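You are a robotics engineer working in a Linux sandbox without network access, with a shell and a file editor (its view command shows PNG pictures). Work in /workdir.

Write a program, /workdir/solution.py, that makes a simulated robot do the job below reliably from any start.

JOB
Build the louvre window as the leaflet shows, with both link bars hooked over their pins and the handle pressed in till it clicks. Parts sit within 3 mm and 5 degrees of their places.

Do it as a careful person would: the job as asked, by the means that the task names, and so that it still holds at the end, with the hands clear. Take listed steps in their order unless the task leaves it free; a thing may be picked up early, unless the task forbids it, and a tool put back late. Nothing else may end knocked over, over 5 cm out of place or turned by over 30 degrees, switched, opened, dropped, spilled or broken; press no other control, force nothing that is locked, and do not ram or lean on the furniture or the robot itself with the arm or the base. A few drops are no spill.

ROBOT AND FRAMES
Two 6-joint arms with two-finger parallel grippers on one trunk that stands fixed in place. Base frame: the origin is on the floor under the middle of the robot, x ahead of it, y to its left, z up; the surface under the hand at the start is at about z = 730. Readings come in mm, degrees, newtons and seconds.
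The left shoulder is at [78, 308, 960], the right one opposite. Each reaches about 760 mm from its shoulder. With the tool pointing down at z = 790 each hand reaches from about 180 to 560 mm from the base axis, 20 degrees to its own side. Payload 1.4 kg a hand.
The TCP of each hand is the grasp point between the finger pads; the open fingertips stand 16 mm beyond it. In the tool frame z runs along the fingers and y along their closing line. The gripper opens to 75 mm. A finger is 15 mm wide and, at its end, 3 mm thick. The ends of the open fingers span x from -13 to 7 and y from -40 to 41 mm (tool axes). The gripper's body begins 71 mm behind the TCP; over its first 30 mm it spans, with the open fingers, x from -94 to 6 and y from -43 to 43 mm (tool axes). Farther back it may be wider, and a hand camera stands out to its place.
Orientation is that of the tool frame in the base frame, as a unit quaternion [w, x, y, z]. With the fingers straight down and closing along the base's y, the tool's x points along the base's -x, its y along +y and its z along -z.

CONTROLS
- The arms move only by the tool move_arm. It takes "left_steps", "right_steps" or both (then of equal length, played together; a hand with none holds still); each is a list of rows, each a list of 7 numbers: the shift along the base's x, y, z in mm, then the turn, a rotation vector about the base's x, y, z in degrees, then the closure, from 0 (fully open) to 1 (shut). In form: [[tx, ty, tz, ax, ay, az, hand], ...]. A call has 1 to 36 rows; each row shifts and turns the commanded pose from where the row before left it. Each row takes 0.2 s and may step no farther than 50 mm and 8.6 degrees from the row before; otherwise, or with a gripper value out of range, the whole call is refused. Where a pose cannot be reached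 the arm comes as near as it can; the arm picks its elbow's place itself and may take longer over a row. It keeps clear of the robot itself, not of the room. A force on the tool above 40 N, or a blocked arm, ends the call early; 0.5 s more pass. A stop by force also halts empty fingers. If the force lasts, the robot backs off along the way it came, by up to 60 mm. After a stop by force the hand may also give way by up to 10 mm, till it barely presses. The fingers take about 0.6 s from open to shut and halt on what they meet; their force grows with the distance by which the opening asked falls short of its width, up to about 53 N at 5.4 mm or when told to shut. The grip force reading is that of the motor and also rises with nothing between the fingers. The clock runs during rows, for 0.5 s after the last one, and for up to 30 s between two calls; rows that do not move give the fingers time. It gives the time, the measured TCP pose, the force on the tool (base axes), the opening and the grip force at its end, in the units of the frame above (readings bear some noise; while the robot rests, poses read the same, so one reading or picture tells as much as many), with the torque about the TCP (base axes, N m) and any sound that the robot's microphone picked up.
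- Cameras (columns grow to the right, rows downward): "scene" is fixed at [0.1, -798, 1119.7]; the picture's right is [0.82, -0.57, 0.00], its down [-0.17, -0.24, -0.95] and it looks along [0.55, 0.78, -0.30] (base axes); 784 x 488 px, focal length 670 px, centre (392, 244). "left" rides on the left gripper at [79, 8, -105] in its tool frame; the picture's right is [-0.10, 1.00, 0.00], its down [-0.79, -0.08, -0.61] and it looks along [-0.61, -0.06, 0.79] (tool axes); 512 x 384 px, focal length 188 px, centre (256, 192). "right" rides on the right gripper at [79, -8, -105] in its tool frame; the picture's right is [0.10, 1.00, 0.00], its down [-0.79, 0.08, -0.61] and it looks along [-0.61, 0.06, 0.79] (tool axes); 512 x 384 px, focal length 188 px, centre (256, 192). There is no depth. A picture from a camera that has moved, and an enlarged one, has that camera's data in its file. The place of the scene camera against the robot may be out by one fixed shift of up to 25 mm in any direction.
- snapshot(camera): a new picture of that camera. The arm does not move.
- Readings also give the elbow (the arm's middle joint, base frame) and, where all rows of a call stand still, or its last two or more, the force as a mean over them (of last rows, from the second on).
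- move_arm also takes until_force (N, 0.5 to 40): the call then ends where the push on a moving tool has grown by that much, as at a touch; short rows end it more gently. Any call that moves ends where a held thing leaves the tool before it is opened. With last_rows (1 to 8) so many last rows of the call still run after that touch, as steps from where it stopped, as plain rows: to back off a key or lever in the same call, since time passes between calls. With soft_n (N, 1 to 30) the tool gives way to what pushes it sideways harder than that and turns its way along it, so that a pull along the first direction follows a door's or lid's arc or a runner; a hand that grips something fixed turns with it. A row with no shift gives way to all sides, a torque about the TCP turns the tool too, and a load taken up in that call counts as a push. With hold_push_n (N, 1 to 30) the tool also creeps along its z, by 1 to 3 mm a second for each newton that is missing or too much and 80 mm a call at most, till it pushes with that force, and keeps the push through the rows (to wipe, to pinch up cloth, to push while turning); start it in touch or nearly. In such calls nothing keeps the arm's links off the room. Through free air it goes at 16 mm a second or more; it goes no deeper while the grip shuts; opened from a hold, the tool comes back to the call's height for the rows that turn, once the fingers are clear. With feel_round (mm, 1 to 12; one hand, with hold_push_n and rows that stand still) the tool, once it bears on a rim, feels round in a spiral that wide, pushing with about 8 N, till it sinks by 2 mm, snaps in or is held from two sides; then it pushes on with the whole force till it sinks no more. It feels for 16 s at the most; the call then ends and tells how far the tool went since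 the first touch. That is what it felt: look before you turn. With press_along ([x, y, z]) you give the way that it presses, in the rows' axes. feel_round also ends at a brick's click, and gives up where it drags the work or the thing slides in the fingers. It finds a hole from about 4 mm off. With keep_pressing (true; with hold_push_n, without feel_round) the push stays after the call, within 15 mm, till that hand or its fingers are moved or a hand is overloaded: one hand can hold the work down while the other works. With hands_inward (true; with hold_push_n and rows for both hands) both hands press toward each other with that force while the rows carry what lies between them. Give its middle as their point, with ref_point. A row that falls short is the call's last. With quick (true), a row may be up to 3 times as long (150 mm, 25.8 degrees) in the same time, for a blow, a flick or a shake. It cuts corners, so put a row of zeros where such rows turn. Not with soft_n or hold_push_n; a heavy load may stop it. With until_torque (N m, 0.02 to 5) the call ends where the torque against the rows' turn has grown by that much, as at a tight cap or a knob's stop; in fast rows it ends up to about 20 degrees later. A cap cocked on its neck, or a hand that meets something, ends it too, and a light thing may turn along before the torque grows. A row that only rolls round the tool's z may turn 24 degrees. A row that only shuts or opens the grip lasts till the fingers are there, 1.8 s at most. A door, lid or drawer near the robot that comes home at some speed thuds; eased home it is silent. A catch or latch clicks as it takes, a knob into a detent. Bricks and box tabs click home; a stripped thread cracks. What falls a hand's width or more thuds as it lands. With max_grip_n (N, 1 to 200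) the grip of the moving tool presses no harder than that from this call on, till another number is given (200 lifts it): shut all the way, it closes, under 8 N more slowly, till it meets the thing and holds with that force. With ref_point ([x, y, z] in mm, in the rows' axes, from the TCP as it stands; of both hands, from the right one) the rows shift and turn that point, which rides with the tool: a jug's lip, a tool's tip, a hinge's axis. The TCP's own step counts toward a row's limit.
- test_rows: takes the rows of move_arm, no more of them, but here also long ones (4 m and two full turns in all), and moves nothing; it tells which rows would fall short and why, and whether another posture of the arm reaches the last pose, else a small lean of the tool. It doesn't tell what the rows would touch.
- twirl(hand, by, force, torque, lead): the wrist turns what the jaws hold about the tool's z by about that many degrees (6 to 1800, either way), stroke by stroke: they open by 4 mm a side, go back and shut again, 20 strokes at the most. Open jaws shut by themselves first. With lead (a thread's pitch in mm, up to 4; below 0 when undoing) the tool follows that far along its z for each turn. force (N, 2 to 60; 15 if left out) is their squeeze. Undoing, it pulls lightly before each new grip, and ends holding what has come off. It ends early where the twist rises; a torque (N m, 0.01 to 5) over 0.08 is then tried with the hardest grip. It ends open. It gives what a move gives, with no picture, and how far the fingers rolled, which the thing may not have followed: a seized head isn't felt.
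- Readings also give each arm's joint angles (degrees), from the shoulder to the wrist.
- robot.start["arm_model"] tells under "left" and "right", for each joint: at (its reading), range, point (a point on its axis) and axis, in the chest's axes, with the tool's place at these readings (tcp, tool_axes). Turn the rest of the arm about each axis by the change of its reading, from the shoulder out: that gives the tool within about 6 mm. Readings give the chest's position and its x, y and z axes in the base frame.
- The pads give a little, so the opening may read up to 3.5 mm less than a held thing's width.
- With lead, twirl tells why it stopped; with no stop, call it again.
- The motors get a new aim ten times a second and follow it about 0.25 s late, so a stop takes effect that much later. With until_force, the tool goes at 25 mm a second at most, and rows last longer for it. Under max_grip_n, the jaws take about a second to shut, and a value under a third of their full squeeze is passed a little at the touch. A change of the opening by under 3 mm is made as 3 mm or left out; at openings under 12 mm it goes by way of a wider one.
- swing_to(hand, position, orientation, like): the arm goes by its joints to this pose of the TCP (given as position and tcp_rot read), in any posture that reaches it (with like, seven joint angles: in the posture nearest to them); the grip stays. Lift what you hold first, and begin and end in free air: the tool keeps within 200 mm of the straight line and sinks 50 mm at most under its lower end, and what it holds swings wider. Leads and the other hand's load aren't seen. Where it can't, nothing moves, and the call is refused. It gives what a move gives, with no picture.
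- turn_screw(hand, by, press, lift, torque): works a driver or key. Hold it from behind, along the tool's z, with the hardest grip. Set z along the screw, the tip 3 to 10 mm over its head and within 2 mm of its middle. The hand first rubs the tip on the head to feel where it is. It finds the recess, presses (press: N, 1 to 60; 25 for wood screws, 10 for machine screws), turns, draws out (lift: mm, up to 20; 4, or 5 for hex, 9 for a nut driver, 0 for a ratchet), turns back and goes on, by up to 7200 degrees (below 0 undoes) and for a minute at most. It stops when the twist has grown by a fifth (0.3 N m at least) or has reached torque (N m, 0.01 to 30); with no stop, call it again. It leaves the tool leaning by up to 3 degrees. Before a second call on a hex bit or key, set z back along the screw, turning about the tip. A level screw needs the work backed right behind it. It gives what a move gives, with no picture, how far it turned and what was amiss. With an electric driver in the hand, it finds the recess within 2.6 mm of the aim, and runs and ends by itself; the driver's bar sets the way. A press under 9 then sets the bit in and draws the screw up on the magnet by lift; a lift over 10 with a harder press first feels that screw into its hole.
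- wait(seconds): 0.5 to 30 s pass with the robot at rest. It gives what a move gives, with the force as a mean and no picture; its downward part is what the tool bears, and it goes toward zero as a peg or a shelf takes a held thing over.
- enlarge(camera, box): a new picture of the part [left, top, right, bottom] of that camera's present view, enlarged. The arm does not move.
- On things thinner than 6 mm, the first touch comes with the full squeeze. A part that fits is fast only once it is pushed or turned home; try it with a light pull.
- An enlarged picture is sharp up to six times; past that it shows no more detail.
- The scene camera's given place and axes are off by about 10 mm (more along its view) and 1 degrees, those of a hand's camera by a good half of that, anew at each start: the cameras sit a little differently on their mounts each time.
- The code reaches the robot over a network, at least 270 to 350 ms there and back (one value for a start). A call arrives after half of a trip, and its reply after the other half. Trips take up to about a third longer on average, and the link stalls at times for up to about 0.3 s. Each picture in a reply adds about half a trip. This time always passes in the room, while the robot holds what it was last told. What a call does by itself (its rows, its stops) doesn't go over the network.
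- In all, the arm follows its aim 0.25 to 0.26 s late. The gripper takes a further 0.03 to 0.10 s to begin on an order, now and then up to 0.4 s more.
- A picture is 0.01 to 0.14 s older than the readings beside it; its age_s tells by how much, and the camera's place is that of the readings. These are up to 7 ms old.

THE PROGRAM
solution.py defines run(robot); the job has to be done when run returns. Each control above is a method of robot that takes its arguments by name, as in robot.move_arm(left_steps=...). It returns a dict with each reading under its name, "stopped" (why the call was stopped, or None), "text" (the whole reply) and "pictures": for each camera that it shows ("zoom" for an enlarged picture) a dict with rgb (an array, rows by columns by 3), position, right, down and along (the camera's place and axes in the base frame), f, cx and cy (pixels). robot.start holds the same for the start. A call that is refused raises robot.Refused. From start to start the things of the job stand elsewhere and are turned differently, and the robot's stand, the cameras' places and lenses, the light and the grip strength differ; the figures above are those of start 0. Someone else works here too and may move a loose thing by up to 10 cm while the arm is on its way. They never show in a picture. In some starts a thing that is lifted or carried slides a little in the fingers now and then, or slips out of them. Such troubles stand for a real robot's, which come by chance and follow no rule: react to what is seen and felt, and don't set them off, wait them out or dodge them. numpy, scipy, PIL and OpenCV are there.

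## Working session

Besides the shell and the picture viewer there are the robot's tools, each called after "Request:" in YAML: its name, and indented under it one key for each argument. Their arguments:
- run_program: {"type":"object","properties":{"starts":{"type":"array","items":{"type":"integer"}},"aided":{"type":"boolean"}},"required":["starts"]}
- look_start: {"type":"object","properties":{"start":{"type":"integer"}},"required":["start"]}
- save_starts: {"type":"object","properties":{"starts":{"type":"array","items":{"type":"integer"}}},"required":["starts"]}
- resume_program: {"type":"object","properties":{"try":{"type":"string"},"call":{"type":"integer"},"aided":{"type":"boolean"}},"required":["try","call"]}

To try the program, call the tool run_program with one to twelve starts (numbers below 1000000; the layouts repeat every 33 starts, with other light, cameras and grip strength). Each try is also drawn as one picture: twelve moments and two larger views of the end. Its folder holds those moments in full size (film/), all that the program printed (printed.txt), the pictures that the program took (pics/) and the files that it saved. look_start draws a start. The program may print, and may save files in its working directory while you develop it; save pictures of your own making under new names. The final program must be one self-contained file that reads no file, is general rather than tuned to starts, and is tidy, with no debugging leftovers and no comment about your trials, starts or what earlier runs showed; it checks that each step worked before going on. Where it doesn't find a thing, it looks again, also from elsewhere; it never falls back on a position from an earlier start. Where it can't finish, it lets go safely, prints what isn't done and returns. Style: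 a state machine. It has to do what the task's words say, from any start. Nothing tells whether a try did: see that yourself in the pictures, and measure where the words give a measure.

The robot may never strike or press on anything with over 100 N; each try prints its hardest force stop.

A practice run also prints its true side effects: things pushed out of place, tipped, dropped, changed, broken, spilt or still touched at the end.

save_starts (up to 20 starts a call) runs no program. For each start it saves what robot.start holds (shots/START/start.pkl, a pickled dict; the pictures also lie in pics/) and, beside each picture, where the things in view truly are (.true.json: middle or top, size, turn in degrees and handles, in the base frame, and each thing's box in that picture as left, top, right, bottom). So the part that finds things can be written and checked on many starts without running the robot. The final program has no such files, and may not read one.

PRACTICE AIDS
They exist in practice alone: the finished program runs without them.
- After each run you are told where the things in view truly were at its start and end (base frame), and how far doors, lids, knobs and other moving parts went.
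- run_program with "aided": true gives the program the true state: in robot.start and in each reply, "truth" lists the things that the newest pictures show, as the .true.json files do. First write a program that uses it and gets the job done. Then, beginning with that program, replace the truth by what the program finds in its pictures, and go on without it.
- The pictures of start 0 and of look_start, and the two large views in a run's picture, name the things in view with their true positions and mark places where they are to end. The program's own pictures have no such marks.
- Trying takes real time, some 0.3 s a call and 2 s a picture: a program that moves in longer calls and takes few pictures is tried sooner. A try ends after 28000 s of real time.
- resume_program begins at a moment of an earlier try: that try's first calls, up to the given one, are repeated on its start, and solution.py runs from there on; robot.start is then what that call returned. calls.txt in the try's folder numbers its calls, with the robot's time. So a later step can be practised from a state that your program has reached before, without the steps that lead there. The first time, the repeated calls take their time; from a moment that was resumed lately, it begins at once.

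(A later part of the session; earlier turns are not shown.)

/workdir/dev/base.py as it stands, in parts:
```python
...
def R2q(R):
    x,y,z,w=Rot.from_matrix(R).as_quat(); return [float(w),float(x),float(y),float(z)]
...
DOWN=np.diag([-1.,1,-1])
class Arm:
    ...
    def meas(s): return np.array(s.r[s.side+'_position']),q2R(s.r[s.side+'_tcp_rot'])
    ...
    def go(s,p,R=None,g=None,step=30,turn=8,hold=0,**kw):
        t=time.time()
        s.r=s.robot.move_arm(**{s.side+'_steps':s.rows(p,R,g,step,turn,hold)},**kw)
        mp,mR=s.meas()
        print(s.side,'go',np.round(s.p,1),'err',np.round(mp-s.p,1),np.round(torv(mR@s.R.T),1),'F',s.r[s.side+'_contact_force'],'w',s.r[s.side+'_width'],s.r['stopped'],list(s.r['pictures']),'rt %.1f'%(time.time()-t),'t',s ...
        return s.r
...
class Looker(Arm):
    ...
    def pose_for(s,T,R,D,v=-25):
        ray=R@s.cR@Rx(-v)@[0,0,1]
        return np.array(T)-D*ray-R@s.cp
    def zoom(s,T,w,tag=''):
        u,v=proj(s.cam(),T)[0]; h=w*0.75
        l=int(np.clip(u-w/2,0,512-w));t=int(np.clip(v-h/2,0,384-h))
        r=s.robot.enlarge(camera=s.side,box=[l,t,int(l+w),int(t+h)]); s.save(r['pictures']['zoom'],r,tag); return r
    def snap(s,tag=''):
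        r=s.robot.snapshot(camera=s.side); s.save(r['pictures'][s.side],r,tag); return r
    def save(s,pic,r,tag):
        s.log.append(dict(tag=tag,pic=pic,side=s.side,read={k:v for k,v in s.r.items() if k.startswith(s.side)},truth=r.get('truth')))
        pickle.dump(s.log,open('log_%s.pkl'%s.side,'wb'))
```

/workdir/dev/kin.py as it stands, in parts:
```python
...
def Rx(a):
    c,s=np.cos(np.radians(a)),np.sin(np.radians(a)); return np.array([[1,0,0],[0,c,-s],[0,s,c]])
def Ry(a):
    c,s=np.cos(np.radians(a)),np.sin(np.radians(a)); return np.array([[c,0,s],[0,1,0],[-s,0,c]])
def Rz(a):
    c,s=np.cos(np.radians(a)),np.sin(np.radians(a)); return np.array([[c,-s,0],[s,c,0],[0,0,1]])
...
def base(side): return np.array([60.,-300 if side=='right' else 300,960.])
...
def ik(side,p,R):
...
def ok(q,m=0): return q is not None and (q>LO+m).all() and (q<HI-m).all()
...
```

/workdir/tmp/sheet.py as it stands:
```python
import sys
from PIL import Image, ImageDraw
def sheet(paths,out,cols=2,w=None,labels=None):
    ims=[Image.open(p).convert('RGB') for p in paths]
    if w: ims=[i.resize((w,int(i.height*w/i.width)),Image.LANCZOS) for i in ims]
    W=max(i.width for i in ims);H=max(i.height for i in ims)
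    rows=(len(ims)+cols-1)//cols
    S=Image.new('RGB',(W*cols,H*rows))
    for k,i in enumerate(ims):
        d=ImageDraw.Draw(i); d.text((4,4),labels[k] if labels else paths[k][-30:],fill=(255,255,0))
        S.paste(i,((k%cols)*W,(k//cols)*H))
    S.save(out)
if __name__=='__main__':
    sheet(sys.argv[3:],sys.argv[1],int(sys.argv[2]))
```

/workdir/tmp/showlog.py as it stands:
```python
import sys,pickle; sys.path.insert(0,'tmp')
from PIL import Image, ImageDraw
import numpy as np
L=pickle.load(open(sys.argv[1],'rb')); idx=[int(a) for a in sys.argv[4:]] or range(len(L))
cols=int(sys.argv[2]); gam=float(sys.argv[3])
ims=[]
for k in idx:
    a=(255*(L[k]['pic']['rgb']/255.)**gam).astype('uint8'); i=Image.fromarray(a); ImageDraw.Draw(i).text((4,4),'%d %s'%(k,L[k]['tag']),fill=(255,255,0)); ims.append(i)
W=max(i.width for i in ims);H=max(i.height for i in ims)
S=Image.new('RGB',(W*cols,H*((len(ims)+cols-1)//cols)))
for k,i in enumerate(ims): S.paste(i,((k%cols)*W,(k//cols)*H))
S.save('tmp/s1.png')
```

View /workdir/tmp/s1.png

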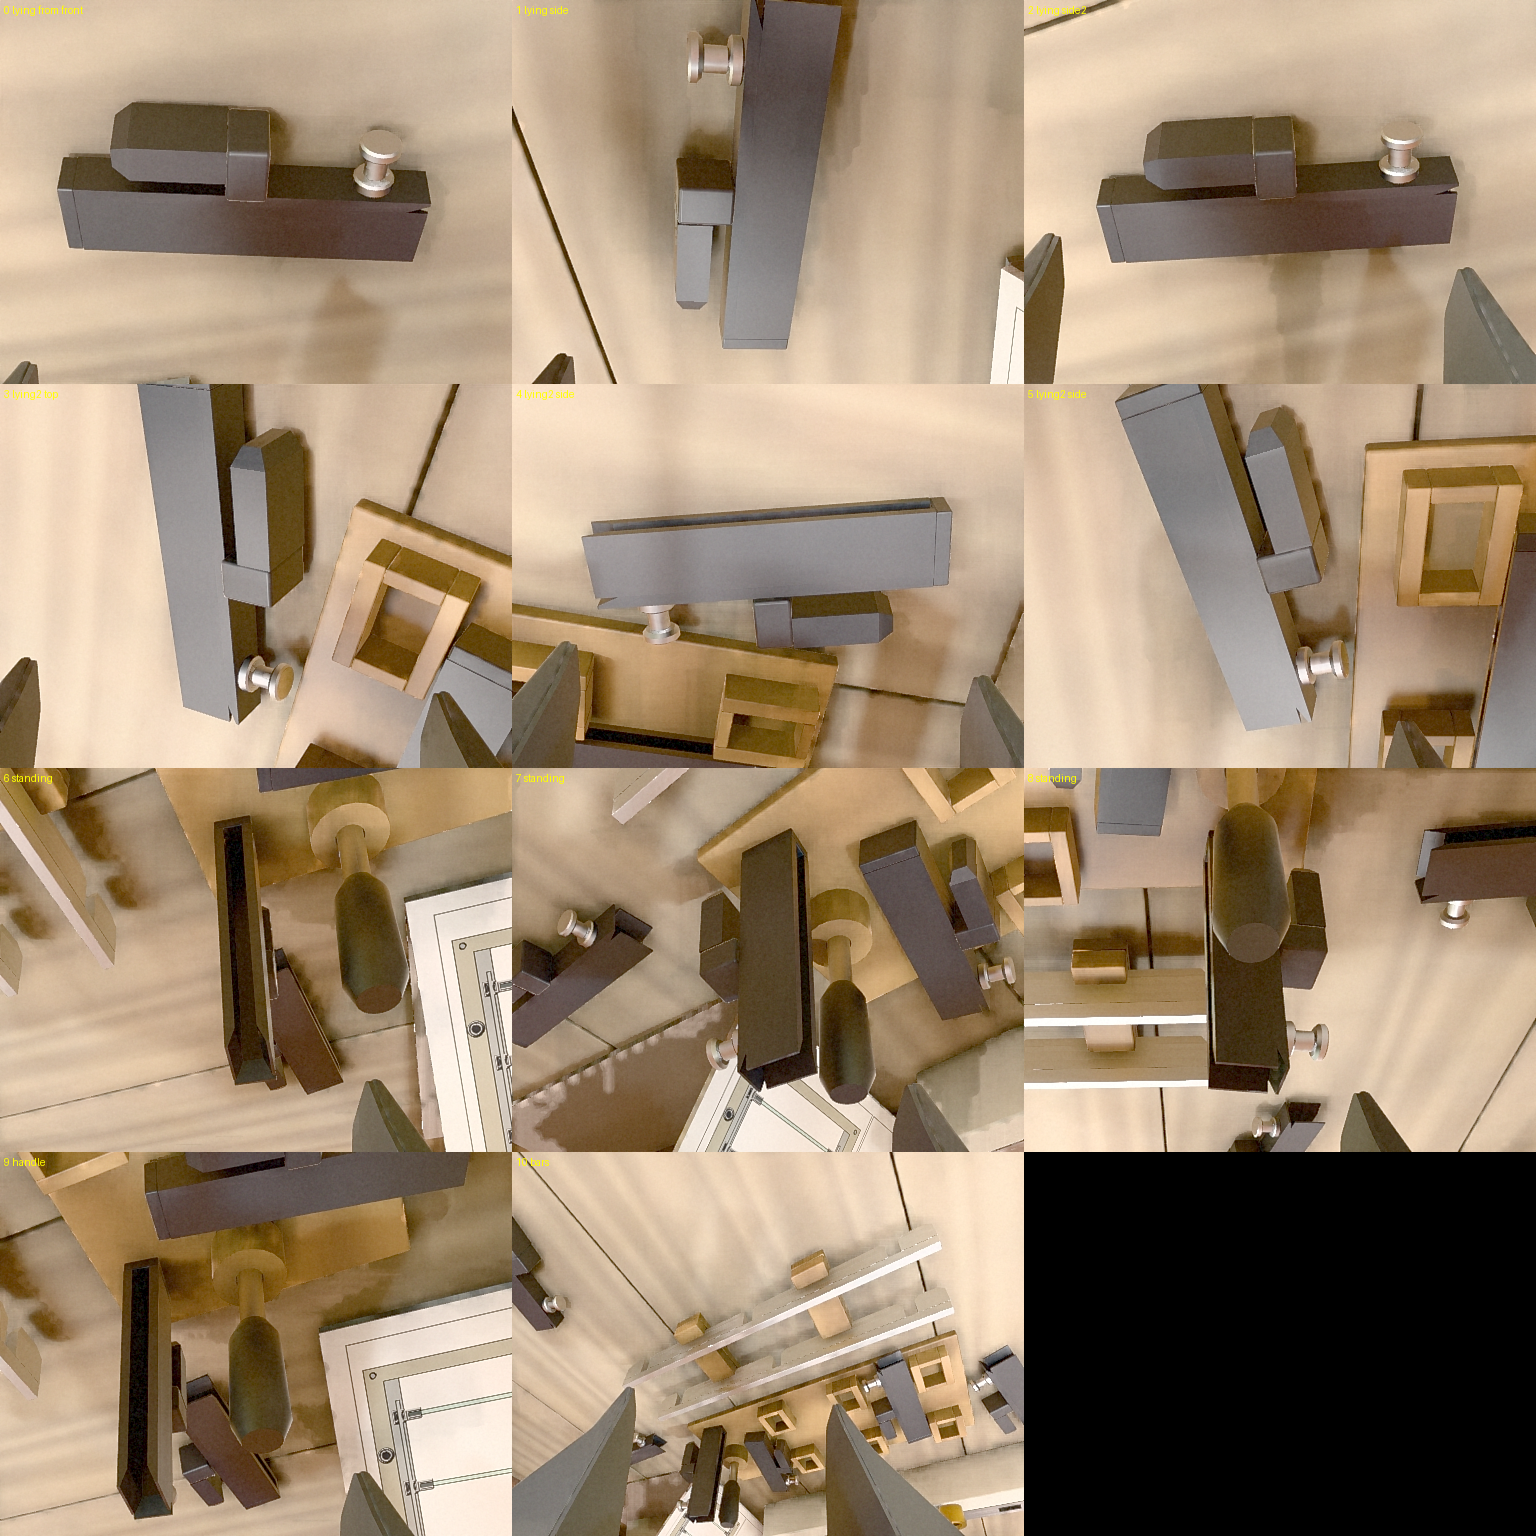

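```bash
cd /workdir; cat >> dev/base.py <<'E'
def swing(A,p,R):
    q=ik(A.side,p,R)
    A.r=A.robot.swing_to(hand=A.side,position=[float(a) for a in p],orientation=R2q(R),like=[q[0],q[1],0,*q[2:]])
    A.p=np.array(p,float);A.R=R
    mp,mR=A.meas(); qm=ik(A.side,mp,mR)
    print('swing',A.side,np.round(q),'dq',np.round(qm-q,2),np.round(mp-p,1),A.r[A.side+'_contact_force'],A.r['stopped'],A.r['time'])
E
cat > solution.py <<'E'
import sys; sys.path.insert(0,'/workdir/dev')
from base import *
def run(robot):
    rng=np.random.default_rng(1)
    fr=[t for t in robot.start['truth'] if t['name']=='louvre frame'][0]['centre']
    for side in ('right','left'):
        A=Looker(robot,side); home=(A.p.copy(),A.R.copy())
        n=0
        while n<16:
            R=Rz(rng.uniform(-130,130))@Ry(-rng.uniform(-25,40))@Rx(rng.uniform(-30,30))@DOWN
            T=np.array(fr)+[*rng.uniform(-60,60,2),0]
            p=A.pose_for(T,R,rng.uniform(230,380),-22)
            if p[2]<880 or p[0]>520 or p[0]<250 or not ok(ik(side,p,R),5) or ik(side,p,R)[2]<25: continue
            if (p+R@A.cp)[0]<230: continue
            try: swing(A,p,R)
            except robot.Refused as e: print('refused',e); continue
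            A.snap('frame'); n+=1
            if n%4==0: A.zoom(T,256,'framez')
        swing(A,*home)
        for g in (0,0.5,0.75,0.9,1.0):
            A.go(A.p,A.R,g,hold=4)
            r=robot.enlarge(camera=side,box=[160,140,352,284]); A.save(r['pictures']['zoom'],r,'fingers %.1f'%A.r[side+'_width'])
E
```

```text
(no output)
```

Request:
run_program:
  starts: [9,17,19,22]
  aided: true

```text
start 9: the program ran to its end; ended at 100 s after 108 calls; force stops 0; side effects: none; picture: runs/007_start9/film.png
truly, at the start (base frame, mm): louvre frame middle [372.0, 47.0, 761.0], turned -86.0 degrees; glass slat middle [412.0, 350.0, 786.0], turned 0.0 degrees; glass slat middle [412.0, 295.0, 786.0], turned 0.0 degrees; glass slat middle [412.0, 240.0, 786.0], turned 0.0 degrees; slat clip middle [352.0, -217.0, 744.0], turned 1.0 degrees; slat clip middle [277.0, -182.0, 738.0], turned 15.0 degrees; slat clip middle [511.0, -244.0, 781.0], turned -9.0 degrees; slat clip middle [527.0, -437.0, 738.0], turned 166.0 degrees; slat clip middle [611.0, -256.0, 738.0], turned -87.0 degrees; slat clip middle [473.0, -182.0, 744.0], turned 170.0 degrees; link bar middle [412.0, -297.0, 748.0], turned -90.0 degrees; link bar middle [412.0, -337.0, 748.0], turned -90.0 degrees; louvre handle middle [504.0, -207.0, 776.0], turned 90.0 degrees; blue mailer left inner wall middle [307.0, -495.0, 731.0], turned to 0.0 degrees (shut 90.0, open 0.0); blue mailer left wall top middle [307.0, -526.0, 731.0], turned to 0.0 degrees (shut 90.0, open 0.0); blue mailer left front ear middle [224.0, -563.0, 731.0], turned to -0.0 degrees (shut 90.0, open 0.0)
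truly, at the end (base frame, mm): louvre frame middle [372.0, 47.0, 761.0], turned -86.0 degrees; glass slat middle [412.0, 350.0, 786.0], turned 0.0 degrees; glass slat middle [412.0, 295.0, 786.0], turned 0.0 degrees; glass slat middle [412.0, 240.0, 786.0], turned 0.0 degrees; slat clip middle [352.0, -217.0, 744.0], turned 1.0 degrees; slat clip middle [277.0, -182.0, 738.0], turned 15.0 degrees; slat clip middle [511.0, -244.0, 781.0], turned -9.0 degrees; slat clip middle [527.0, -437.0, 738.0], turned 166.0 degrees; slat clip middle [611.0, -256.0, 738.0], turned -87.0 degrees; slat clip middle [473.0, -182.0, 744.0], turned 170.0 degrees; link bar middle [412.0, -297.0, 748.0], turned -90.0 degrees; link bar middle [412.0, -337.0, 748.0], turned -90.0 degrees; louvre handle middle [504.0, -207.0, 776.0], turned 90.0 degrees; blue mailer left inner wall middle [307.0, -495.0, 731.0], turned to 0.0 degrees (shut 90.0, open 0.0); blue mailer left wall top middle [307.0, -526.0, 731.0], turned to 0.0 degrees (shut 90.0, open 0.0); blue mailer left front ear middle [224.0, -563.0, 731.0], turned to -0.0 degrees (shut 90.0, open 0.0)
truly, parts that move: blue mailer left inner wall turns from 90 (shut) to 0 (open) degrees: 0 at the start, 0 to 0 on the way, 0 at the end; blue mailer left wall top turns from 90 (shut) to 0 (open) degrees: 0 at the start, 0 to 0 on the way, 0 at the end; blue mailer left front ear turns from 90 (shut) to 0 (open) degrees: -0 at the start, -0 to -0 on the way, -0 at the end
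 2.6  0.3 -1.9] [4.7, -1.3, -0.1] None 56.5
swing left [29. 14. 88. 69. 84.  6.] dq [-0.12  0.45  0.24 -0.32 -0.33 -0.3 ] [ 0.5 -0.3 -3.4] [-2.2, 0.0, -1.2] None 58.2
swing left [ 47.   2. 106.  66.  93. -70.] dq [ 0.12  0.63 -0.56  0.36 -0.13  0.61] [-0.3 -1.3 -0.7] [1.0, -2.3, 0.4] None 60.1
swing left [ 13. -22. 148.  25.  69. 101.] dq [ 0.01  0.53 -0.44  0.17  0.24 -0.36] [ 1.3  0.2 -0.4] [2.6, -0.4, 1.5] None 63.0
swing left [ 27.   7. 115.  45.  60. -58.] dq [-0.26 -0.61  0.62 -0.42  0.4   0.23] [0.3 2.7 0.2] [-1.0, 0.5, 0.3] None 65.3
swing left [32. 17. 87. 69. 79. -5.] dq [-0.19 -0.36  0.35  0.04 -0.35 -0.37] [-1.2  1.2  0.6] [-2.3, 2.1, -1.7] None 67.0
swing left [ 10.  16. 101.  65.  62.  26.] dq [ 0.16  0.64 -0.46  0.02  0.5  -0.21] [ 1.6  0.2 -2.3] [2.9, 0.5, 1.3] None 68.7
swing left [ 3. 18. 93. 63. 66. 49.] dq [ 0.16 -0.82  0.4   0.15 -0.12 -0.01] [-2.7 -1.1  3.2] [-3.7, -0.8, -1.7] None 70.7
swing left [ 43.  39.  73.  67.  79. -28.] dq [ 0.07 -0.79  0.52 -0.75 -0.41 -0.1 ] [ 0.1 -2.3  2.9] [-2.2, 2.0, -0.3] None 72.5
swing left [  6.  -2. 118.  51.  63.  82.] dq [ 0.02  0.54 -0.25  0.2   0.36 -0.28] [ 0.5  0.7 -2.2] [3.7, -0.3, 1.5] None 74.6
swing left [20. 30. 83. 66. 84. 78.] dq [-0.16 -0.81  0.73 -0.35 -0.35  0.07] [-1.1  0.5  2.5] [-4.3, 2.4, -0.7] None 76.4
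swing left [ 31.  23.  96.  62.  76. -82.] dq [-0.14  0.86 -0.54  0.47  0.44  0.35] [ 0.8  2.  -2.7] [1.5, -1.5, 0.1] None 79.2
swing left [ 15.  21.  93.  74.  67. 103.] dq [ 0.27  0.52  0.55 -0.57  0.64  0.05] [-1.1  0.2 -6.4] [1.9, -0.2, -0.5] None 81.8
swing left [27. 36. 76. 74. 89. 65.] dq [-0.07 -0.74  0.7  -0.05 -0.3   0.22] [-2.1  0.5  2.3] [-6.1, 4.0, -1.0] None 83.4
swing left [37. 23. 84. 56. 89. -5.] dq [-0.09  0.57 -0.14  0.06 -0.04  0.33] [ 0.3  0.1 -3.2] [2.8, -2.0, 1.1] None 85.2
swing left [32. 18. 81. 81. 90. 32.] dq [ 0.18  0.62  0.34 -0.16 -0.23 -0.39] [-1.2 -0.9 -4.5] [2.9, -1.7, 1.0] None 87.3
left go [315.6 111.2 992.4] err [-1.  -0.6 -4.5] [ 0.2  0.8 -0.6] F [0.3, -0.8, -0.3] w 75.0 None [] rt 2.5 t 89.1
left go [315.6 111.2 992.4] err [-1.4 -0.5 -4.1] [ 0.3  0.9 -0.3] F [-0.6, 0.5, -2.0] w 38.0 None [] rt 3.1 t 91.7
left go [315.6 111.2 992.4] err [-1.2 -0.3 -4. ] [ 0.2  0.9 -0.2] F [-0.6, 0.9, -0.8] w 19.0 None [] rt 2.4 t 94.1
left go [315.6 111.2 992.4] err [-1.1 -0.5 -3.9] [ 0.2  0.8 -0.1] F [0.9, -0.6, -0.4] w 8.0 None [] rt 2.8 t 96.5
left go [315.6 111.2 992.4] err [-1.2 -0.6 -3.8] [ 0.2  0.8 -0.2] F [-0.1, -0.3, -0.7] w 0.0 None [] rt 2.4 t 99.0

start 17: the program ran to its end; ended at 120 s after 138 calls; force stops 0; side effects: none; picture: runs/007_start17/film.png
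truly, at the start (base frame, mm): louvre frame middle [341.0, -70.0, 761.0], turned -92.0 degrees; glass slat middle [412.0, 250.0, 786.0], turned 0.0 degrees; glass slat middle [412.0, 195.0, 786.0], turned 0.0 degrees; glass slat middle [412.0, 140.0, 786.0], turned 0.0 degrees; slat clip middle [349.0, -476.0, 738.0], turned -95.0 degrees; slat clip middle [569.0, -473.0, 738.0], turned -57.0 degrees; slat clip middle [285.0, -356.0, 738.0], turned -177.0 degrees; slat clip middle [526.0, -370.0, 741.0], turned -111.0 degrees; slat clip middle [462.0, -292.0, 781.0], turned 142.0 degrees; slat clip middle [239.0, -291.0, 738.0], turned -172.0 degrees; link bar middle [412.0, -397.0, 748.0], turned -90.0 degrees; link bar middle [412.0, -437.0, 748.0], turned -90.0 degrees; louvre handle middle [504.0, -307.0, 776.0], turned 90.0 degrees; blue mailer left front ear middle [224.0, -663.0, 731.0], turned to -0.0 degrees (shut 90.0, open 0.0); blue mailer left inner wall middle [307.0, -595.0, 731.0], turned to 0.0 degrees (shut 90.0, open 0.0); blue mailer left wall top middle [307.0, -626.0, 731.0], turned to 0.0 degrees (shut 90.0, open 0.0)
truly, at the end (base frame, mm): louvre frame middle [341.0, -70.0, 761.0], turned -92.0 degrees; glass slat middle [412.0, 250.0, 786.0], turned 0.0 degrees; glass slat middle [412.0, 195.0, 786.0], turned 0.0 degrees; glass slat middle [412.0, 140.0, 786.0], turned 0.0 degrees; slat clip middle [349.0, -476.0, 738.0], turned -95.0 degrees; slat clip middle [569.0, -473.0, 738.0], turned -57.0 degrees; slat clip middle [285.0, -356.0, 738.0], turned -177.0 degrees; slat clip middle [526.0, -370.0, 741.0], turned -111.0 degrees; slat clip middle [462.0, -292.0, 781.0], turned 142.0 degrees; slat clip middle [239.0, -291.0, 738.0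], turned -172.0 degrees; link bar middle [412.0, -397.0, 748.0], turned -90.0 degrees; link bar middle [412.0, -437.0, 748.0], turned -90.0 degrees; louvre handle middle [504.0, -307.0, 776.0], turned 90.0 degrees; blue mailer left front ear middle [224.0, -663.0, 731.0], turned to -0.0 degrees (shut 90.0, open 0.0); blue mailer left inner wall middle [307.0, -595.0, 731.0], turned to 0.0 degrees (shut 90.0, open 0.0); blue mailer left wall top middle [307.0, -626.0, 731.0], turned to 0.0 degrees (shut 90.0, open 0.0)
truly, parts that move: blue mailer left front ear turns from 90 (shut) to 0 (open) degrees: -0 at the start, -0 to -0 on the way, -0 at the end; blue mailer left inner wall turns from 90 (shut) to 0 (open) degrees: 0 at the start, 0 to 0 on the way, 0 at the end; blue mailer left wall top turns from 90 (shut) to 0 (open) degrees: 0 at the start, 0 to 0 on the way, 0 at the end
.4] [0.0, 0.2, -0.7] None 72.2
swing left [ 54.  11. 115.  34.  82. -61.] dq [-0.27 -0.56  0.52 -0.54 -0.26  0.38] [0.4 0.8 1.1] [-1.7, 2.6, 0.2] None 74.2
swing left [ 38.  52.  42.  79.  63. -80.] dq [ 0.08 -0.82  0.63 -0.16  0.53  0.22] [-0.4  1.4  3.5] [-4.1, 2.8, -1.4] None 76.7
swing left [38. 20. 84. 62. 72. 81.] dq [-0.02  0.78 -0.51  0.35 -0.3  -0.28] [ 0.3 -0.9 -2.6] [4.8, -2.9, 1.5] None 79.8
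swing left [ 41.  21.  87.  59.  74. -76.] dq [-0.06 -0.4  -0.35  0.42 -0.05  0.32] [-0.1  0.4  4.2] [-0.2, 0.7, 0.4] None 82.4
swing left [38. 48. 50. 78. 78.  1.] dq [ 0.02 -1.13  1.29 -0.64 -0.39 -0.02] [-1.9 -0.1  3.2] [-5.4, 3.8, -1.6] None 84.5
swing left [28. 48. 56. 81. 74. 77.] dq [ 0.01  0.06  0.01 -0.31  0.29 -0.24] [ 1.1  0.2 -1.1] [-1.8, 0.9, -1.3] None 86.5
swing left [ 55. -16. 138.  22.  87. -49.] dq [-0.27  0.35 -0.27 -0.06 -0.27  0.26] [ 1.1 -0.7 -0.1] [0.7, -1.8, 1.3] None 89.7
swing left [17. 41. 66. 73. 59. 41.] dq [ 0.16 -0.7   0.39 -0.02  0.56  0.17] [-1.4  0.5  2.2] [-5.7, 0.3, -0.7] None 92.1
swing left [ 44.  48.  52.  81.  92. 101.] dq [ 0.25 -0.94  0.88 -0.78 -0.27 -0.04] [-1.7 -2.4  3.8] [-4.9, 5.1, -1.2] None 94.1
swing left [ 53.  28.  64.  78.  88. -42.] dq [-0.13  0.78 -0.29  0.1   0.35  0.29] [ 1.9  0.4 -3.8] [2.4, -2.8, 1.5] None 96.5
swing left [41. 37. 74. 63. 76.  2.] dq [ 0.03 -0.37 -0.48  0.29  0.13 -0.26] [ 1.3 -0.7  4.4] [1.3, -0.5, 0.2] None 99.0
swing left [ 34.  40.  73.  56.  65. -31.] dq [ 0.18 -0.7   0.36  0.22  0.5   0.21] [-1.6  1.   3.1] [-1.5, 0.8, -0.2] None 100.7
swing left [ 39.   0. 113.  42.  78. -26.] dq [-0.15  0.74 -0.52  0.13 -0.13 -0.19] [ 1.9 -0.7 -1.3] [2.8, -2.3, 0.3] None 102.9
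swing left [ 56.   1. 133.   8.  99. -23.] dq [-0.14 -0.32 -0.48 -0.01 -0.17 -0.17] [ 2.3 -2.5  4.6] [0.6, -0.9, 2.0] None 104.7
swing left [51. 30. 70. 80. 90. 50.] dq [ 0.19 -0.53  0.49 -0.03  0.09 -0.15] [-2.   1.   1.3] [-4.0, 3.5, -2.3] None 107.6
left go [271.7 -13.7 964.8] err [-1.8  0.9  1.4] [-0.1 -0.1 -0.3] F [-3.2, 2.3, -0.6] w 74.9 None [] rt 2.7 t 109.5
left go [271.7 -13.7 964.8] err [-1.8  0.6  1.5] [-0.1 -0.2 -0.2] F [-1.4, 1.3, 0.0] w 38.1 None [] rt 2.9 t 112.1
left go [271.7 -13.7 964.8] err [-1.3  0.6  1.5] [-0.1 -0.2 -0.2] F [-1.7, 2.2, -1.3] w 18.9 None [] rt 3.7 t 114.8
left go [271.7 -13.7 964.8] err [-1.1  0.3  1.6] [-0.1 -0.1 -0.2] F [-0.7, 1.1, -0.6] w 8.0 None [] rt 3.8 t 117.4
left go [271.7 -13.7 964.8] err [-1.   0.4  1.6] [-0.1 -0.1 -0.2] F [-0.8, 0.7, -0.2] w 0.0 None [] rt 2.7 t 119.8

start 19: the program ran to its end; ended at 106 s after 114 calls; force stops 0; side effects: none; picture: runs/007_start19/film.png
truly, at the start (base frame, mm): louvre frame middle [343.0, 47.0, 761.0], turned -90.0 degrees; glass slat middle [412.0, 350.0, 786.0], turned 0.0 degrees; glass slat middle [412.0, 295.0, 786.0], turned 0.0 degrees; glass slat middle [412.0, 240.0, 786.0], turned 0.0 degrees; slat clip middle [383.0, -393.0, 738.0], turned 19.0 degrees; slat clip middle [672.0, -212.0, 738.0], turned 79.0 degrees; slat clip middle [360.0, -268.0, 748.0], turned -120.0 degrees; slat clip middle [266.0, -207.0, 739.0], turned -91.0 degrees; slat clip middle [344.0, -393.0, 738.0], turned -160.0 degrees; slat clip middle [238.0, -293.0, 738.0], turned -9.0 degrees; link bar middle [412.0, -297.0, 748.0], turned -90.0 degrees; link bar middle [412.0, -337.0, 748.0], turned -90.0 degrees; louvre handle middle [504.0, -207.0, 776.0],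 turned 90.0 degrees; blue mailer left inner wall middle [307.0, -495.0, 731.0], turned to 0.0 degrees (shut 90.0, open 0.0); blue mailer left wall top middle [307.0, -526.0, 731.0], turned to 0.0 degrees (shut 90.0, open 0.0); louvre leaflet middle [674.0, 66.0, 863.0], turned -92.0 degrees
truly, at the end (base frame, mm): louvre frame middle [343.0, 47.0, 761.0], turned -90.0 degrees; glass slat middle [412.0, 350.0, 786.0], turned 0.0 degrees; glass slat middle [412.0, 295.0, 786.0], turned 0.0 degrees; glass slat middle [412.0, 240.0, 786.0], turned 0.0 degrees; slat clip middle [383.0, -393.0, 738.0], turned 19.0 degrees; slat clip middle [672.0, -212.0, 738.0], turned 79.0 degrees; slat clip middle [360.0, -268.0, 748.0], turned -120.0 degrees; slat clip middle [266.0, -207.0, 739.0], turned -91.0 degrees; slat clip middle [344.0, -393.0, 738.0], turned -160.0 degrees; slat clip middle [238.0, -293.0, 738.0], turned -9.0 degrees; link bar middle [412.0, -297.0, 748.0], turned -90.0 degrees; link bar middle [412.0, -337.0, 748.0], turned -90.0 degrees; louvre handle middle [504.0, -207.0, 776.0], turned 90.0 degrees; blue mailer left inner wall middle [307.0, -495.0, 731.0], turned to 0.0 degrees (shut 90.0, open 0.0); blue mailer left wall top middle [307.0, -526.0, 731.0], turned to 0.0 degrees (shut 90.0, open 0.0); louvre leaflet middle [674.0, 66.0, 863.0], turned -92.0 degrees
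truly, parts that move: blue mailer left inner wall turns from 90 (shut) to 0 (open) degrees: 0 at the start, 0 to 0 on the way, 0 at the end; blue mailer left wall top turns from 90 (shut) to 0 (open) degrees: 0 at the start, 0 to 0 on the way, 0 at the end; blue mailer left outer wall turns from 90 (shut) to 0 (open) degrees: -0 at the start, -0 to -0 on the way, -0 at the end
.7] [0.5, -0.5, 0.0] None 58.8
swing left [ 30.   9.  99.  64.  87. 102.] dq [-0.22  0.68 -0.27 -0.21 -0.32 -0.28] [ 2.  -0.7 -2.2] [3.6, -2.5, 2.1] None 60.8
swing left [ 28.  -5. 131.  22.  71. -14.] dq [ 0.2   0.4  -0.35  0.11  0.54  0.4 ] [ 1.  -0.4 -0.6] [2.5, -1.7, 1.3] None 63.0
swing left [ 38.  -7. 133.  37.  76. -77.] dq [-0.28  0.34 -0.22  0.03 -0.38 -0.01] [ 0.8 -0.2 -0.5] [-0.5, 0.1, -1.7] None 65.3
swing left [ 26.   2. 109.  61.  79. 107.] dq [ 0.13 -0.39  0.56 -0.51 -0.26 -0.31] [-1.5 -0.9 -0.1] [-2.3, 1.5, -2.2] None 67.9
swing left [ 25.  36.  71.  74.  62. -94.] dq [ 0.09 -0.75  0.6  -0.21  0.4   0.42] [-1.3  1.2  2.4] [-0.4, 0.5, -0.2] None 70.6
swing left [21.  9. 97. 66. 68. 63.] dq [ 0.18  0.76 -0.46  0.07 -0.34 -0.02] [ 0.8 -2.3 -1.4] [2.5, -0.4, 0.3] None 73.1
swing left [ 25.   9. 102.  61.  71. -92.] dq [-0.25  0.47 -0.3   0.3  -0.38  0.13] [ 0.2  0.3 -1.3] [0.7, 0.4, -0.1] None 76.0
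swing left [ 25.  32.  76.  71.  77. -13.] dq [ 0.1  -0.44  0.09  0.36 -0.07 -0.12] [-1.8  0.   2.6] [-0.8, 0.0, -0.4] None 78.0
swing left [14. 38. 72. 78. 75. 62.] dq [ 0.16 -0.78  0.66 -0.31  0.45 -0.31] [-1.5  0.6  1.7] [-4.5, 1.2, -0.7] None 80.0
swing left [ 28. -37. 148.  37.  72. -72.] dq [ 0.04  0.18 -0.57 -0.29 -0.27  0.13] [ 2.5 -2.4  3.7] [2.5, 0.5, 0.8] None 82.4
swing left [ 2. 39. 69. 81. 60. 24.] dq [ 0.1  -0.86  0.09  0.22  0.38 -0.02] [-1.2  0.3  4.5] [-2.7, 0.5, -0.7] None 85.2
swing left [32. 29. 83. 68. 92. 89.] dq [-0.06  0.76 -0.45 -0.26 -0.49 -0.54] [ 1.4 -2.  -2.7] [2.3, -0.4, -0.6] None 87.1
swing left [ 40.   8.  91.  72.  86. -55.] dq [-0.15  0.55 -0.28 -0.44  0.26  0.21] [ 3.3 -0.9 -1.4] [3.2, -1.4, 1.9] None 89.4
swing left [ 27.  23.  94.  60.  75. -12.] dq [ 0.03 -0.17 -0.45  0.53  0.28 -0.17] [0.6 0.5 2.7] [-0.6, -1.0, 0.3] None 91.2
swing left [34. 21. 83. 76. 90. 34.] dq [-0.06  0.54  0.45 -0.2  -0.26 -0.18] [-1.1  0.4 -4.6] [-3.3, 1.9, -1.4] None 93.5
left go [319.5  96.7 963.1] err [-0.8  0.6 -4.3] [ 0.2  0.8 -0.1] F [-0.5, 0.5, -0.8] w 75.0 None [] rt 2.6 t 95.3
left go [319.5  96.7 963.1] err [-0.8  0.4 -4.1] [ 0.1  0.8 -0.1] F [-0.6, -0.2, -0.7] w 38.0 None [] rt 2.8 t 97.8
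left go [319.5  96.7 963.1] err [-0.7  0.7 -4.1] [0.1 0.8 0. ] F [-0.1, -0.5, -0.9] w 19.0 None [] rt 2.1 t 100.3
left go [319.5  96.7 963.1] err [-0.5  0.7 -4. ] [0.1 0.8 0. ] F [-0.7, -0.9, -1.0] w 8.0 None [] rt 2.4 t 102.8
left go [319.5  96.7 963.1] err [-0.7  0.4 -3.8] [ 0.1  0.7 -0.1] F [-0.1, -0.9, -0.3] w 0.0 None [] rt 2.6 t 105.3

start 22: the program ran to its end; ended at 117 s after 133 calls; force stops 0; side effects: none; picture: runs/007_start22/film.png
truly, at the start (base frame, mm): louvre frame middle [339.0, 13.0, 761.0], turned -87.0 degrees; glass slat middle [362.0, 350.0, 786.0], turned 0.0 degrees; glass slat middle [362.0, 295.0, 786.0], turned 0.0 degrees; glass slat middle [362.0, 240.0, 786.0], turned 0.0 degrees; slat clip middle [247.0, -240.0, 753.0], turned 112.0 degrees; slat clip middle [221.0, -222.0, 738.0], turned 160.0 degrees; slat clip middle [573.0, -220.0, 738.0], turned -80.0 degrees; slat clip middle [472.0, -408.0, 738.0], turned 73.0 degrees; slat clip middle [430.0, -242.0, 744.0], turned 17.0 degrees; slat clip middle [200.0, -370.0, 738.0], turned -17.0 degrees; link bar middle [362.0, -297.0, 748.0], turned -90.0 degrees; link bar middle [362.0, -337.0, 748.0], turned -90.0 degrees; louvre handle middle [454.0, -207.0, 776.0], turned 90.0 degrees; blue mailer left inner wall middle [257.0, -495.0, 731.0], turned to 0.0 degrees (shut 90.0, open 0.0); blue mailer left wall top middle [257.0, -526.0, 731.0], turned to 0.0 degrees (shut 90.0, open 0.0); blue mailer left back ear middle [340.0, -563.0, 731.0], turned to 0.0 degrees (shut 90.0, open 0.0)
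truly, at the end (base frame, mm): louvre frame middle [339.0, 13.0, 761.0], turned -87.0 degrees; glass slat middle [362.0, 350.0, 786.0], turned 0.0 degrees; glass slat middle [362.0, 295.0, 786.0], turned 0.0 degrees; glass slat middle [362.0, 240.0, 786.0], turned 0.0 degrees; slat clip middle [247.0, -240.0, 753.0], turned 112.0 degrees; slat clip middle [221.0, -222.0, 738.0], turned 160.0 degrees; slat clip middle [573.0, -220.0, 738.0], turned -80.0 degrees; slat clip middle [472.0, -408.0, 738.0], turned 73.0 degrees; slat clip middle [430.0, -242.0, 744.0], turned 17.0 degrees; slat clip middle [200.0, -370.0, 738.0], turned -17.0 degrees; link bar middle [362.0, -297.0, 748.0], turned -90.0 degrees; link bar middle [362.0, -337.0, 748.0], turned -90.0 degrees; louvre handle middle [454.0, -207.0, 776.0], turned 90.0 degrees; blue mailer left inner wall middle [257.0, -495.0, 731.0], turned to 0.0 degrees (shut 90.0, open 0.0); blue mailer left wall top middle [257.0, -526.0, 731.0], turned to 0.0 degrees (shut 90.0, open 0.0); blue mailer left back ear middle [340.0, -563.0, 731.0], turned to 0.0 degrees (shut 90.0, open 0.0)
truly, parts that move: blue mailer left inner wall turns from 90 (shut) to 0 (open) degrees: 0 at the start, 0 to 0 on the way, 0 at the end; blue mailer left wall top turns from 90 (shut) to 0 (open) degrees: 0 at the start, 0 to 0 on the way, 0 at the end; blue mailer left back ear turns from 90 (shut) to 0 (open) degrees: 0 at the start, 0 to 0 on the way, 0 at the end; blue mailer left lid wing turns from 90 (shut) to 0 (open) degrees: 0 at the start, 0 to 0 on the way, 0 at the end; blue mailer left outer wall turns from 90 (shut) to 0 (open) degrees: -0 at the start, -0 to -0 on the way, -0 at the end
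2.3] [-0.9, 0.5, 0.2] None 69.2
swing left [36. 33. 78. 70. 92. 93.] dq [ 0.05  0.99 -0.46 -0.06 -0.4  -0.43] [ 0.  -1.9 -4.6] [1.3, -0.6, 0.6] None 71.2
swing left [ 45.  12.  86.  72.  86. -50.] dq [-0.16  0.38  0.07 -0.37  0.27  0.02] [ 2.3  0.2 -2.3] [3.7, -2.1, 2.8] None 73.6
swing left [32. 26. 91. 60. 75. -7.] dq [ 0.07 -0.24 -0.51  0.39  0.35 -0.47] [1.6 0.1 3.2] [0.2, -0.3, 1.4] None 76.0
swing left [ 25.  31.  87.  55.  63. -41.] dq [ 0.24 -0.39  0.28  0.59  0.57  0.16] [-3.4  1.4  1. ] [-4.3, 0.9, -0.6] None 77.8
swing left [26. 46. 59. 79. 73. 35.] dq [-0.18 -0.66  0.58 -0.05 -0.37 -0.38] [-1.1  1.2  2.8] [-4.6, 2.4, -1.5] None 80.1
swing left [ 53.  31.  83.  62. 103. 112.] dq [-0.19  0.8   0.15 -0.08 -0.41 -0.24] [-0.8  1.3 -6.5] [-1.2, 3.1, -1.7] None 82.1
swing left [ 25.  -9. 121.  47.  72. -40.] dq [ 0.4   0.57 -0.66  0.43  0.37  0.15] [ 0.6 -1.3  0.3] [1.0, -2.4, 1.2] None 85.2
swing left [ 44. -14. 146.   9.  92. -32.] dq [ 0.1   0.52 -0.74  0.31 -0.24 -0.22] [ 1.2 -2.6  1.2] [1.5, -1.2, 0.1] None 87.2
swing left [ 10.   7. 107.  69.  53. -98.] dq [ 0.25 -0.55  0.75 -0.2   0.53  0.59] [-3.3  0.8 -1.2] [-3.8, -0.7, -1.8] None 89.2
swing left [ 52.  35.  71.  71.  87. -17.] dq [ 0.25 -0.67  0.42 -0.35 -0.18 -0.04] [-1.7 -1.4  2.5] [-1.9, 1.5, -0.4] None 91.3
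swing left [ 52.  28.  88.  58.  80. -36.] dq [ 0.02  0.73 -0.41 -0.01  0.35  0.44] [ 1.2 -0.6 -2.9] [2.4, -3.4, 0.8] None 93.6
swing left [21. 46. 61. 81. 66. 55.] dq [-0.01 -0.92  0.49 -0.28  0.21 -0.33] [-0.3  0.9  3.9] [-4.6, 0.9, -0.4] None 95.8
swing left [ 20.  -1. 136.  24.  78. 100.] dq [ 0.16  0.71 -0.77  0.34 -0.49 -0.62] [ 0.6 -2.6  0.3] [4.2, -1.2, 0.0] None 98.2
swing left [ 36.  15.  99.  56.  63. -75.] dq [-0.09 -0.32  0.34 -0.01  0.31  0.34] [-0.5  2.2  0.1] [-3.1, 2.5, -1.9] None 101.0
swing left [47. 22. 82. 76. 90. 46.] dq [-0.21 -0.37  0.26 -0.06 -0.32 -0.32] [-0.3  1.   1.2] [-1.5, 2.1, -0.9] None 103.9
left go [271.5  30.2 962.8] err [-0.5  0.8  1.1] [-0.2  0.  -0.1] F [-1.6, 1.6, -0.1] w 75.0 None [] rt 3.7 t 105.8
left go [271.5  30.2 962.8] err [-0.1  0.7  1.1] [-0.3 -0.1 -0.1] F [0.8, 0.0, 0.1] w 38.0 None [] rt 3.0 t 108.5
left go [271.5  30.2 962.8] err [0.  0.9 0.9] [-0.1 -0.1 -0.1] F [-0.9, 1.1, -0.1] w 19.0 None [] rt 3.7 t 111.1
left go [271.5  30.2 962.8] err [-0.3  1.3  0.8] [-0.1 -0.1 -0.1] F [-0.7, 1.8, 0.3] w 8.0 None [] rt 2.7 t 113.6
left go [271.5  30.2 962.8] err [-0.4  1.2  0.8] [-0.1 -0.1 -0.1] F [0.2, 0.3, 1.7] w 0.0 None [] rt 3.7 t 116.4
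```

```bash
cd /workdir; ls runs; cat runs/*_start17/printed.txt | cut -c1-170
```

```text
002_start1
004_start9
005_start0
006_start9
007_start17
007_start19
007_start22
007_start9
refused it found no way there; nothing moved
refused it found no way there; nothing moved
refused it found no way there; nothing moved
refused it found no way there; nothing moved
refused it found no way there; nothing moved
refused it found no way there; nothing moved
refused it found no way there; nothing moved
refused it found no way there; nothing moved
swing right [25. 29. 90. 63. 92. 99.] dq [-0.11 -0.45 -0.55  0.17 -0.06 -0.14] [2.7 0.7 5.3] [-0.3, -0.1, 1.0] None 4.8
refused it found no way there; nothing moved
refused it found no way there; nothing moved
refused it found no way there; nothing moved
refused it found no way there; nothing moved
refused it found no way there; nothing moved
refused it found no way there; nothing moved
refused it found no way there; nothing moved
refused it found no way there; nothing moved
swing right [ 15.   5. 105.  65.  62. -42.] dq [-0.28  0.62 -0.5  -0.14  0.24  0.18] [ 3.4 -1.1 -1. ] [4.0, 0.3, 1.0] None 10.2
swing right [ 18.  -1. 105.  66.  68. -80.] dq [-0.01  0.61 -0.33 -0.1  -0.07  0.39] [ 1.6  0.8 -1.4] [1.8, -0.3, -0.5] None 12.1
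refused it found no way there; nothing moved
refused it found no way there; nothing moved
swing right [  3.  15. 120.  36.  64.  76.] dq [ 0.18 -0.38 -0.54  0.43  0.29 -0.51] [1.4 0.3 3.5] [-1.0, 1.2, 1.4] None 15.4
swing right [14. 20. 83. 81. 69. 54.] dq [-0.26 -0.34  0.62 -0.15 -0.57  0.03] [-1.3 -0.4  0.3] [-4.1, -1.1, -2.4] None 17.9
refused it found no way there; nothing moved
refused it found no way there; nothing moved
refused it found no way there; nothing moved
refused it found no way there; nothing moved
swing right [   0.  -20.  136.   51.   51. -109.] dq [ 0.26  0.44 -0.6   0.38  0.43  0.31] [ 0.8 -0.1  0.5] [2.1, 1.0, 1.0] None 21.9
refused it found no way there; nothing moved
refused it found no way there; nothing moved
refused it found no way there; nothing moved
refused it found no way there; nothing moved
refused it found no way there; nothing moved
refused it found no way there; nothing moved
refused it found no way there; nothing moved
refused it found no way there; nothing moved
swing right [ 23.  34.  70.  75.  77. -33.] dq [-0.16 -1.02  1.07 -0.63 -0.44 -0.3 ] [-1.2 -0.5  2.1] [-4.8, -1.2, -0.3] None 27.3
refused it found no way there; nothing moved
refused it found no way there; nothing moved
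refused it found no way there; nothing moved
swing right [  9.  32.  80.  81.  51. -87.] dq [ 0.04  0.94 -0.53 -0.1   0.35  0.28] [ 1.9 -0.4 -4.2] [-1.0, -1.1, -0.4] None 30.3
refused it found no way there; nothing moved
swing right [ 10.  16.  93.  69.  57. -83.] dq [-0.32  0.58 -0.76  0.34 -0.6  -0.7 ] [2.8 0.2 0.6] [0.9, -1.2, 1.4] None 33.0
swing right [ 12.   8. 107.  55.  76.  72.] dq [-0.24  0.5  -0.26  0.11 -0.42 -0.22] [ 0.8 -0.1 -1. ] [4.9, 0.1, 1.0] None 35.6
refused it found no way there; nothing moved
refused it found no way there; nothing moved
refused it found no way there; nothing moved
refused it found no way there; nothing moved
refused it found no way there; nothing moved
swing right [ -6.   1. 117.  57.  56.  52.] dq [ 0.03  0.53 -0.47 -0.19  0.32  0.05] [ 2.8 -0.8 -0.9] [3.7, 0.2, 1.7] None 39.3
swing right [  5.   9. 101.  76.  71.  93.] dq [-0.15 -0.38  0.37  0.03 -0.12 -0.16] [-1.6 -0.6  0.5] [-2.9, -1.0, -1.0] None 41.2
swing right [ -9.  13.  99.  72.  53. -65.] dq [ 0.17 -0.33  0.41  0.15  0.37  0.31] [-2.9  0.4 -0.3] [-4.0, 2.7, -1.0] None 44.3
refused it found no way there; nothing moved
refused it found no way there; nothing moved
swing right [  9.   2. 117.  64.  66. 109.] dq [-0.3   0.2  -0.05 -0.06 -0.5  -0.26] [ 0.8 -0.1  0.3] [2.6, 0.0, 1.3] None 47.7
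refused it found no way there; nothing moved
refused it found no way there; nothing moved
swing right [ 19.  15. 110.  40.  81.  42.] dq [-0.14 -0.6   0.53  0.44 -0.02  0.55] [-3.3 -1.7  0.9] [-3.4, -0.4, -0.1] None 50.5
refused it found no way there; nothing moved
swing right [ -7.  18. 105.  75.  62.  99.] dq [ 0.17 -0.62  0.59 -0.44  0.39  0.11] [-1.5  0.1 -0.2] [-3.0, 1.3, -0.9] None 52.8
swing right [-55.   1. 102.  76.  91. -55.] dq [ 0.09  0.58  0.41 -0.3  -0.21  0.09] [ 0.7  0.8 -4.3] [0.0, 0.7, -1.1] None 56.0
right go [ 174.8 -531.   984.4] err [ 0.9  0.8 -4.2] [ 0.6  0.2 -0. ] F [0.6, -0.3, -0.2] w 74.9 None [] rt 3.3 t 57.9
right go [ 174.8 -531.   984.4] err [ 0.9  0.7 -4. ] [ 0.6  0.3 -0. ] F [0.8, 0.0, -0.3] w 38.1 None [] rt 2.8 t 60.5
right go [ 174.8 -531.   984.4] err [ 0.2  1.1 -4. ] [ 0.7  0.3 -0. ] F [0.3, 0.9, -1.4] w 18.9 None [] rt 2.2 t 63.1
right go [ 174.8 -531.   984.4] err [ 0.3  0.8 -3.6] [ 0.6  0.5 -0. ] F [-0.6, 1.2, -2.0] w 8.0 None [] rt 3.3 t 65.8
right go [ 174.8 -531.   984.4] err [-0.1  0.5 -3.2] [ 0.6  0.3 -0. ] F [1.2, -0.6, -1.7] w 0.0 None [] rt 2.0 t 68.2
swing left [ 37.  10. 117.  23.  61. -17.] dq [ 0.13  0.41 -0.28 -0.08  0.46  0.48] [ 1.1 -0.8 -1.3] [1.6, -1.5, 0.7] None 70.3
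swing left [ 46.   9. 117.  18.  81.   1.] dq [-0.08  0.66  0.07  0.41 -0.15 -0.29] [-1.5  2.1 -5.4] [0.0, 0.2, -0.7] None 72.2
swing left [ 54.  11. 115.  34.  82. -61.] dq [-0.27 -0.56  0.52 -0.54 -0.26  0.38] [0.4 0.8 1.1] [-1.7, 2.6, 0.2] None 74.2
swing left [ 38.  52.  42.  79.  63. -80.] dq [ 0.08 -0.82  0.63 -0.16  0.53  0.22] [-0.4  1.4  3.5] [-4.1, 2.8, -1.4] None 76.7
swing left [38. 20. 84. 62. 72. 81.] dq [-0.02  0.78 -0.51  0.35 -0.3  -0.28] [ 0.3 -0.9 -2.6] [4.8, -2.9, 1.5] None 79.8
swing left [ 41.  21.  87.  59.  74. -76.] dq [-0.06 -0.4  -0.35  0.42 -0.05  0.32] [-0.1  0.4  4.2] [-0.2, 0.7, 0.4] None 82.4
swing left [38. 48. 50. 78. 78.  1.] dq [ 0.02 -1.13  1.29 -0.64 -0.39 -0.02] [-1.9 -0.1  3.2] [-5.4, 3.8, -1.6] None 84.5
swing left [28. 48. 56. 81. 74. 77.] dq [ 0.01  0.06  0.01 -0.31  0.29 -0.24] [ 1.1  0.2 -1.1] [-1.8, 0.9, -1.3] None 86.5
swing left [ 55. -16. 138.  22.  87. -49.] dq [-0.27  0.35 -0.27 -0.06 -0.27  0.26] [ 1.1 -0.7 -0.1] [0.7, -1.8, 1.3] None 89.7
swing left [17. 41. 66. 73. 59. 41.] dq [ 0.16 -0.7   0.39 -0.02  0.56  0.17] [-1.4  0.5  2.2] [-5.7, 0.3, -0.7] None 92.1
swing left [ 44.  48.  52.  81.  92. 101.] dq [ 0.25 -0.94  0.88 -0.78 -0.27 -0.04] [-1.7 -2.4  3.8] [-4.9, 5.1, -1.2] None 94.1
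swing left [ 53.  28.  64.  78.  88. -42.] dq [-0.13  0.78 -0.29  0.1   0.35  0.29] [ 1.9  0.4 -3.8] [2.4, -2.8, 1.5] None 96.5
swing left [41. 37. 74. 63. 76.  2.] dq [ 0.03 -0.37 -0.48  0.29  0.13 -0.26] [ 1.3 -0.7  4.4] [1.3, -0.5, 0.2] None 99.0
swing left [ 34.  40.  73.  56.  65. -31.] dq [ 0.18 -0.7   0.36  0.22  0.5   0.21] [-1.6  1.   3.1] [-1.5, 0.8, -0.2] None 100.7
swing left [ 39.   0. 113.  42.  78. -26.] dq [-0.15  0.74 -0.52  0.13 -0.13 -0.19] [ 1.9 -0.7 -1.3] [2.8, -2.3, 0.3] None 102.9
swing left [ 56.   1. 133.   8.  99. -23.] dq [-0.14 -0.32 -0.48 -0.01 -0.17 -0.17] [ 2.3 -2.5  4.6] [0.6, -0.9, 2.0] None 104.7
swing left [51. 30. 70. 80. 90. 50.] dq [ 0.19 -0.53  0.49 -0.03  0.09 -0.15] [-2.   1.   1.3] [-4.0, 3.5, -2.3] None 107.6
left go [271.7 -13.7 964.8] err [-1.8  0.9  1.4] [-0.1 -0.1 -0.3] F [-3.2, 2.3, -0.6] w 74.9 None [] rt 2.7 t 109.5
left go [271.7 -13.7 964.8] err [-1.8  0.6  1.5] [-0.1 -0.2 -0.2] F [-1.4, 1.3, 0.0] w 38.1 None [] rt 2.9 t 112.1
left go [271.7 -13.7 964.8] err [-1.3  0.6  1.5] [-0.1 -0.2 -0.2] F [-1.7, 2.2, -1.3] w 18.9 None [] rt 3.7 t 114.8
left go [271.7 -13.7 964.8] err [-1.1  0.3  1.6] [-0.1 -0.1 -0.2] F [-0.7, 1.1, -0.6] w 8.0 None [] rt 3.8 t 117.4
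left go [271.7 -13.7 964.8] err [-1.   0.4  1.6] [-0.1 -0.1 -0.2] F [-0.8, 0.7, -0.2] w 0.0 None [] rt 2.7 t 119.8
```

```bash
cd /workdir
for s in 9 17 19 22; do stat -c '%y %n' runs/007_start$s/solution.py runs/007_start$s/log_left.pkl; done; python3 tmp/showlog.py runs/007_start19/log_right.pkl 3 0.8 3 4 9 14 19 20 22 24 1
```

```text
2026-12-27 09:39:21.507590480 +0000 runs/007_start9/solution.py
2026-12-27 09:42:55.313831748 +0000 runs/007_start9/log_left.pkl
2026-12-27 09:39:21.517399482 +0000 runs/007_start17/solution.py
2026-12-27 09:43:30.761832970 +0000 runs/007_start17/log_left.pkl
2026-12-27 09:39:19.845450542 +0000 runs/007_start19/solution.py
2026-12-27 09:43:02.677832002 +0000 runs/007_start19/log_left.pkl
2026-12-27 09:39:27.545499282 +0000 runs/007_start22/solution.py
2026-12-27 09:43:55.305833816 +0000 runs/007_start22/log_left.pkl
```

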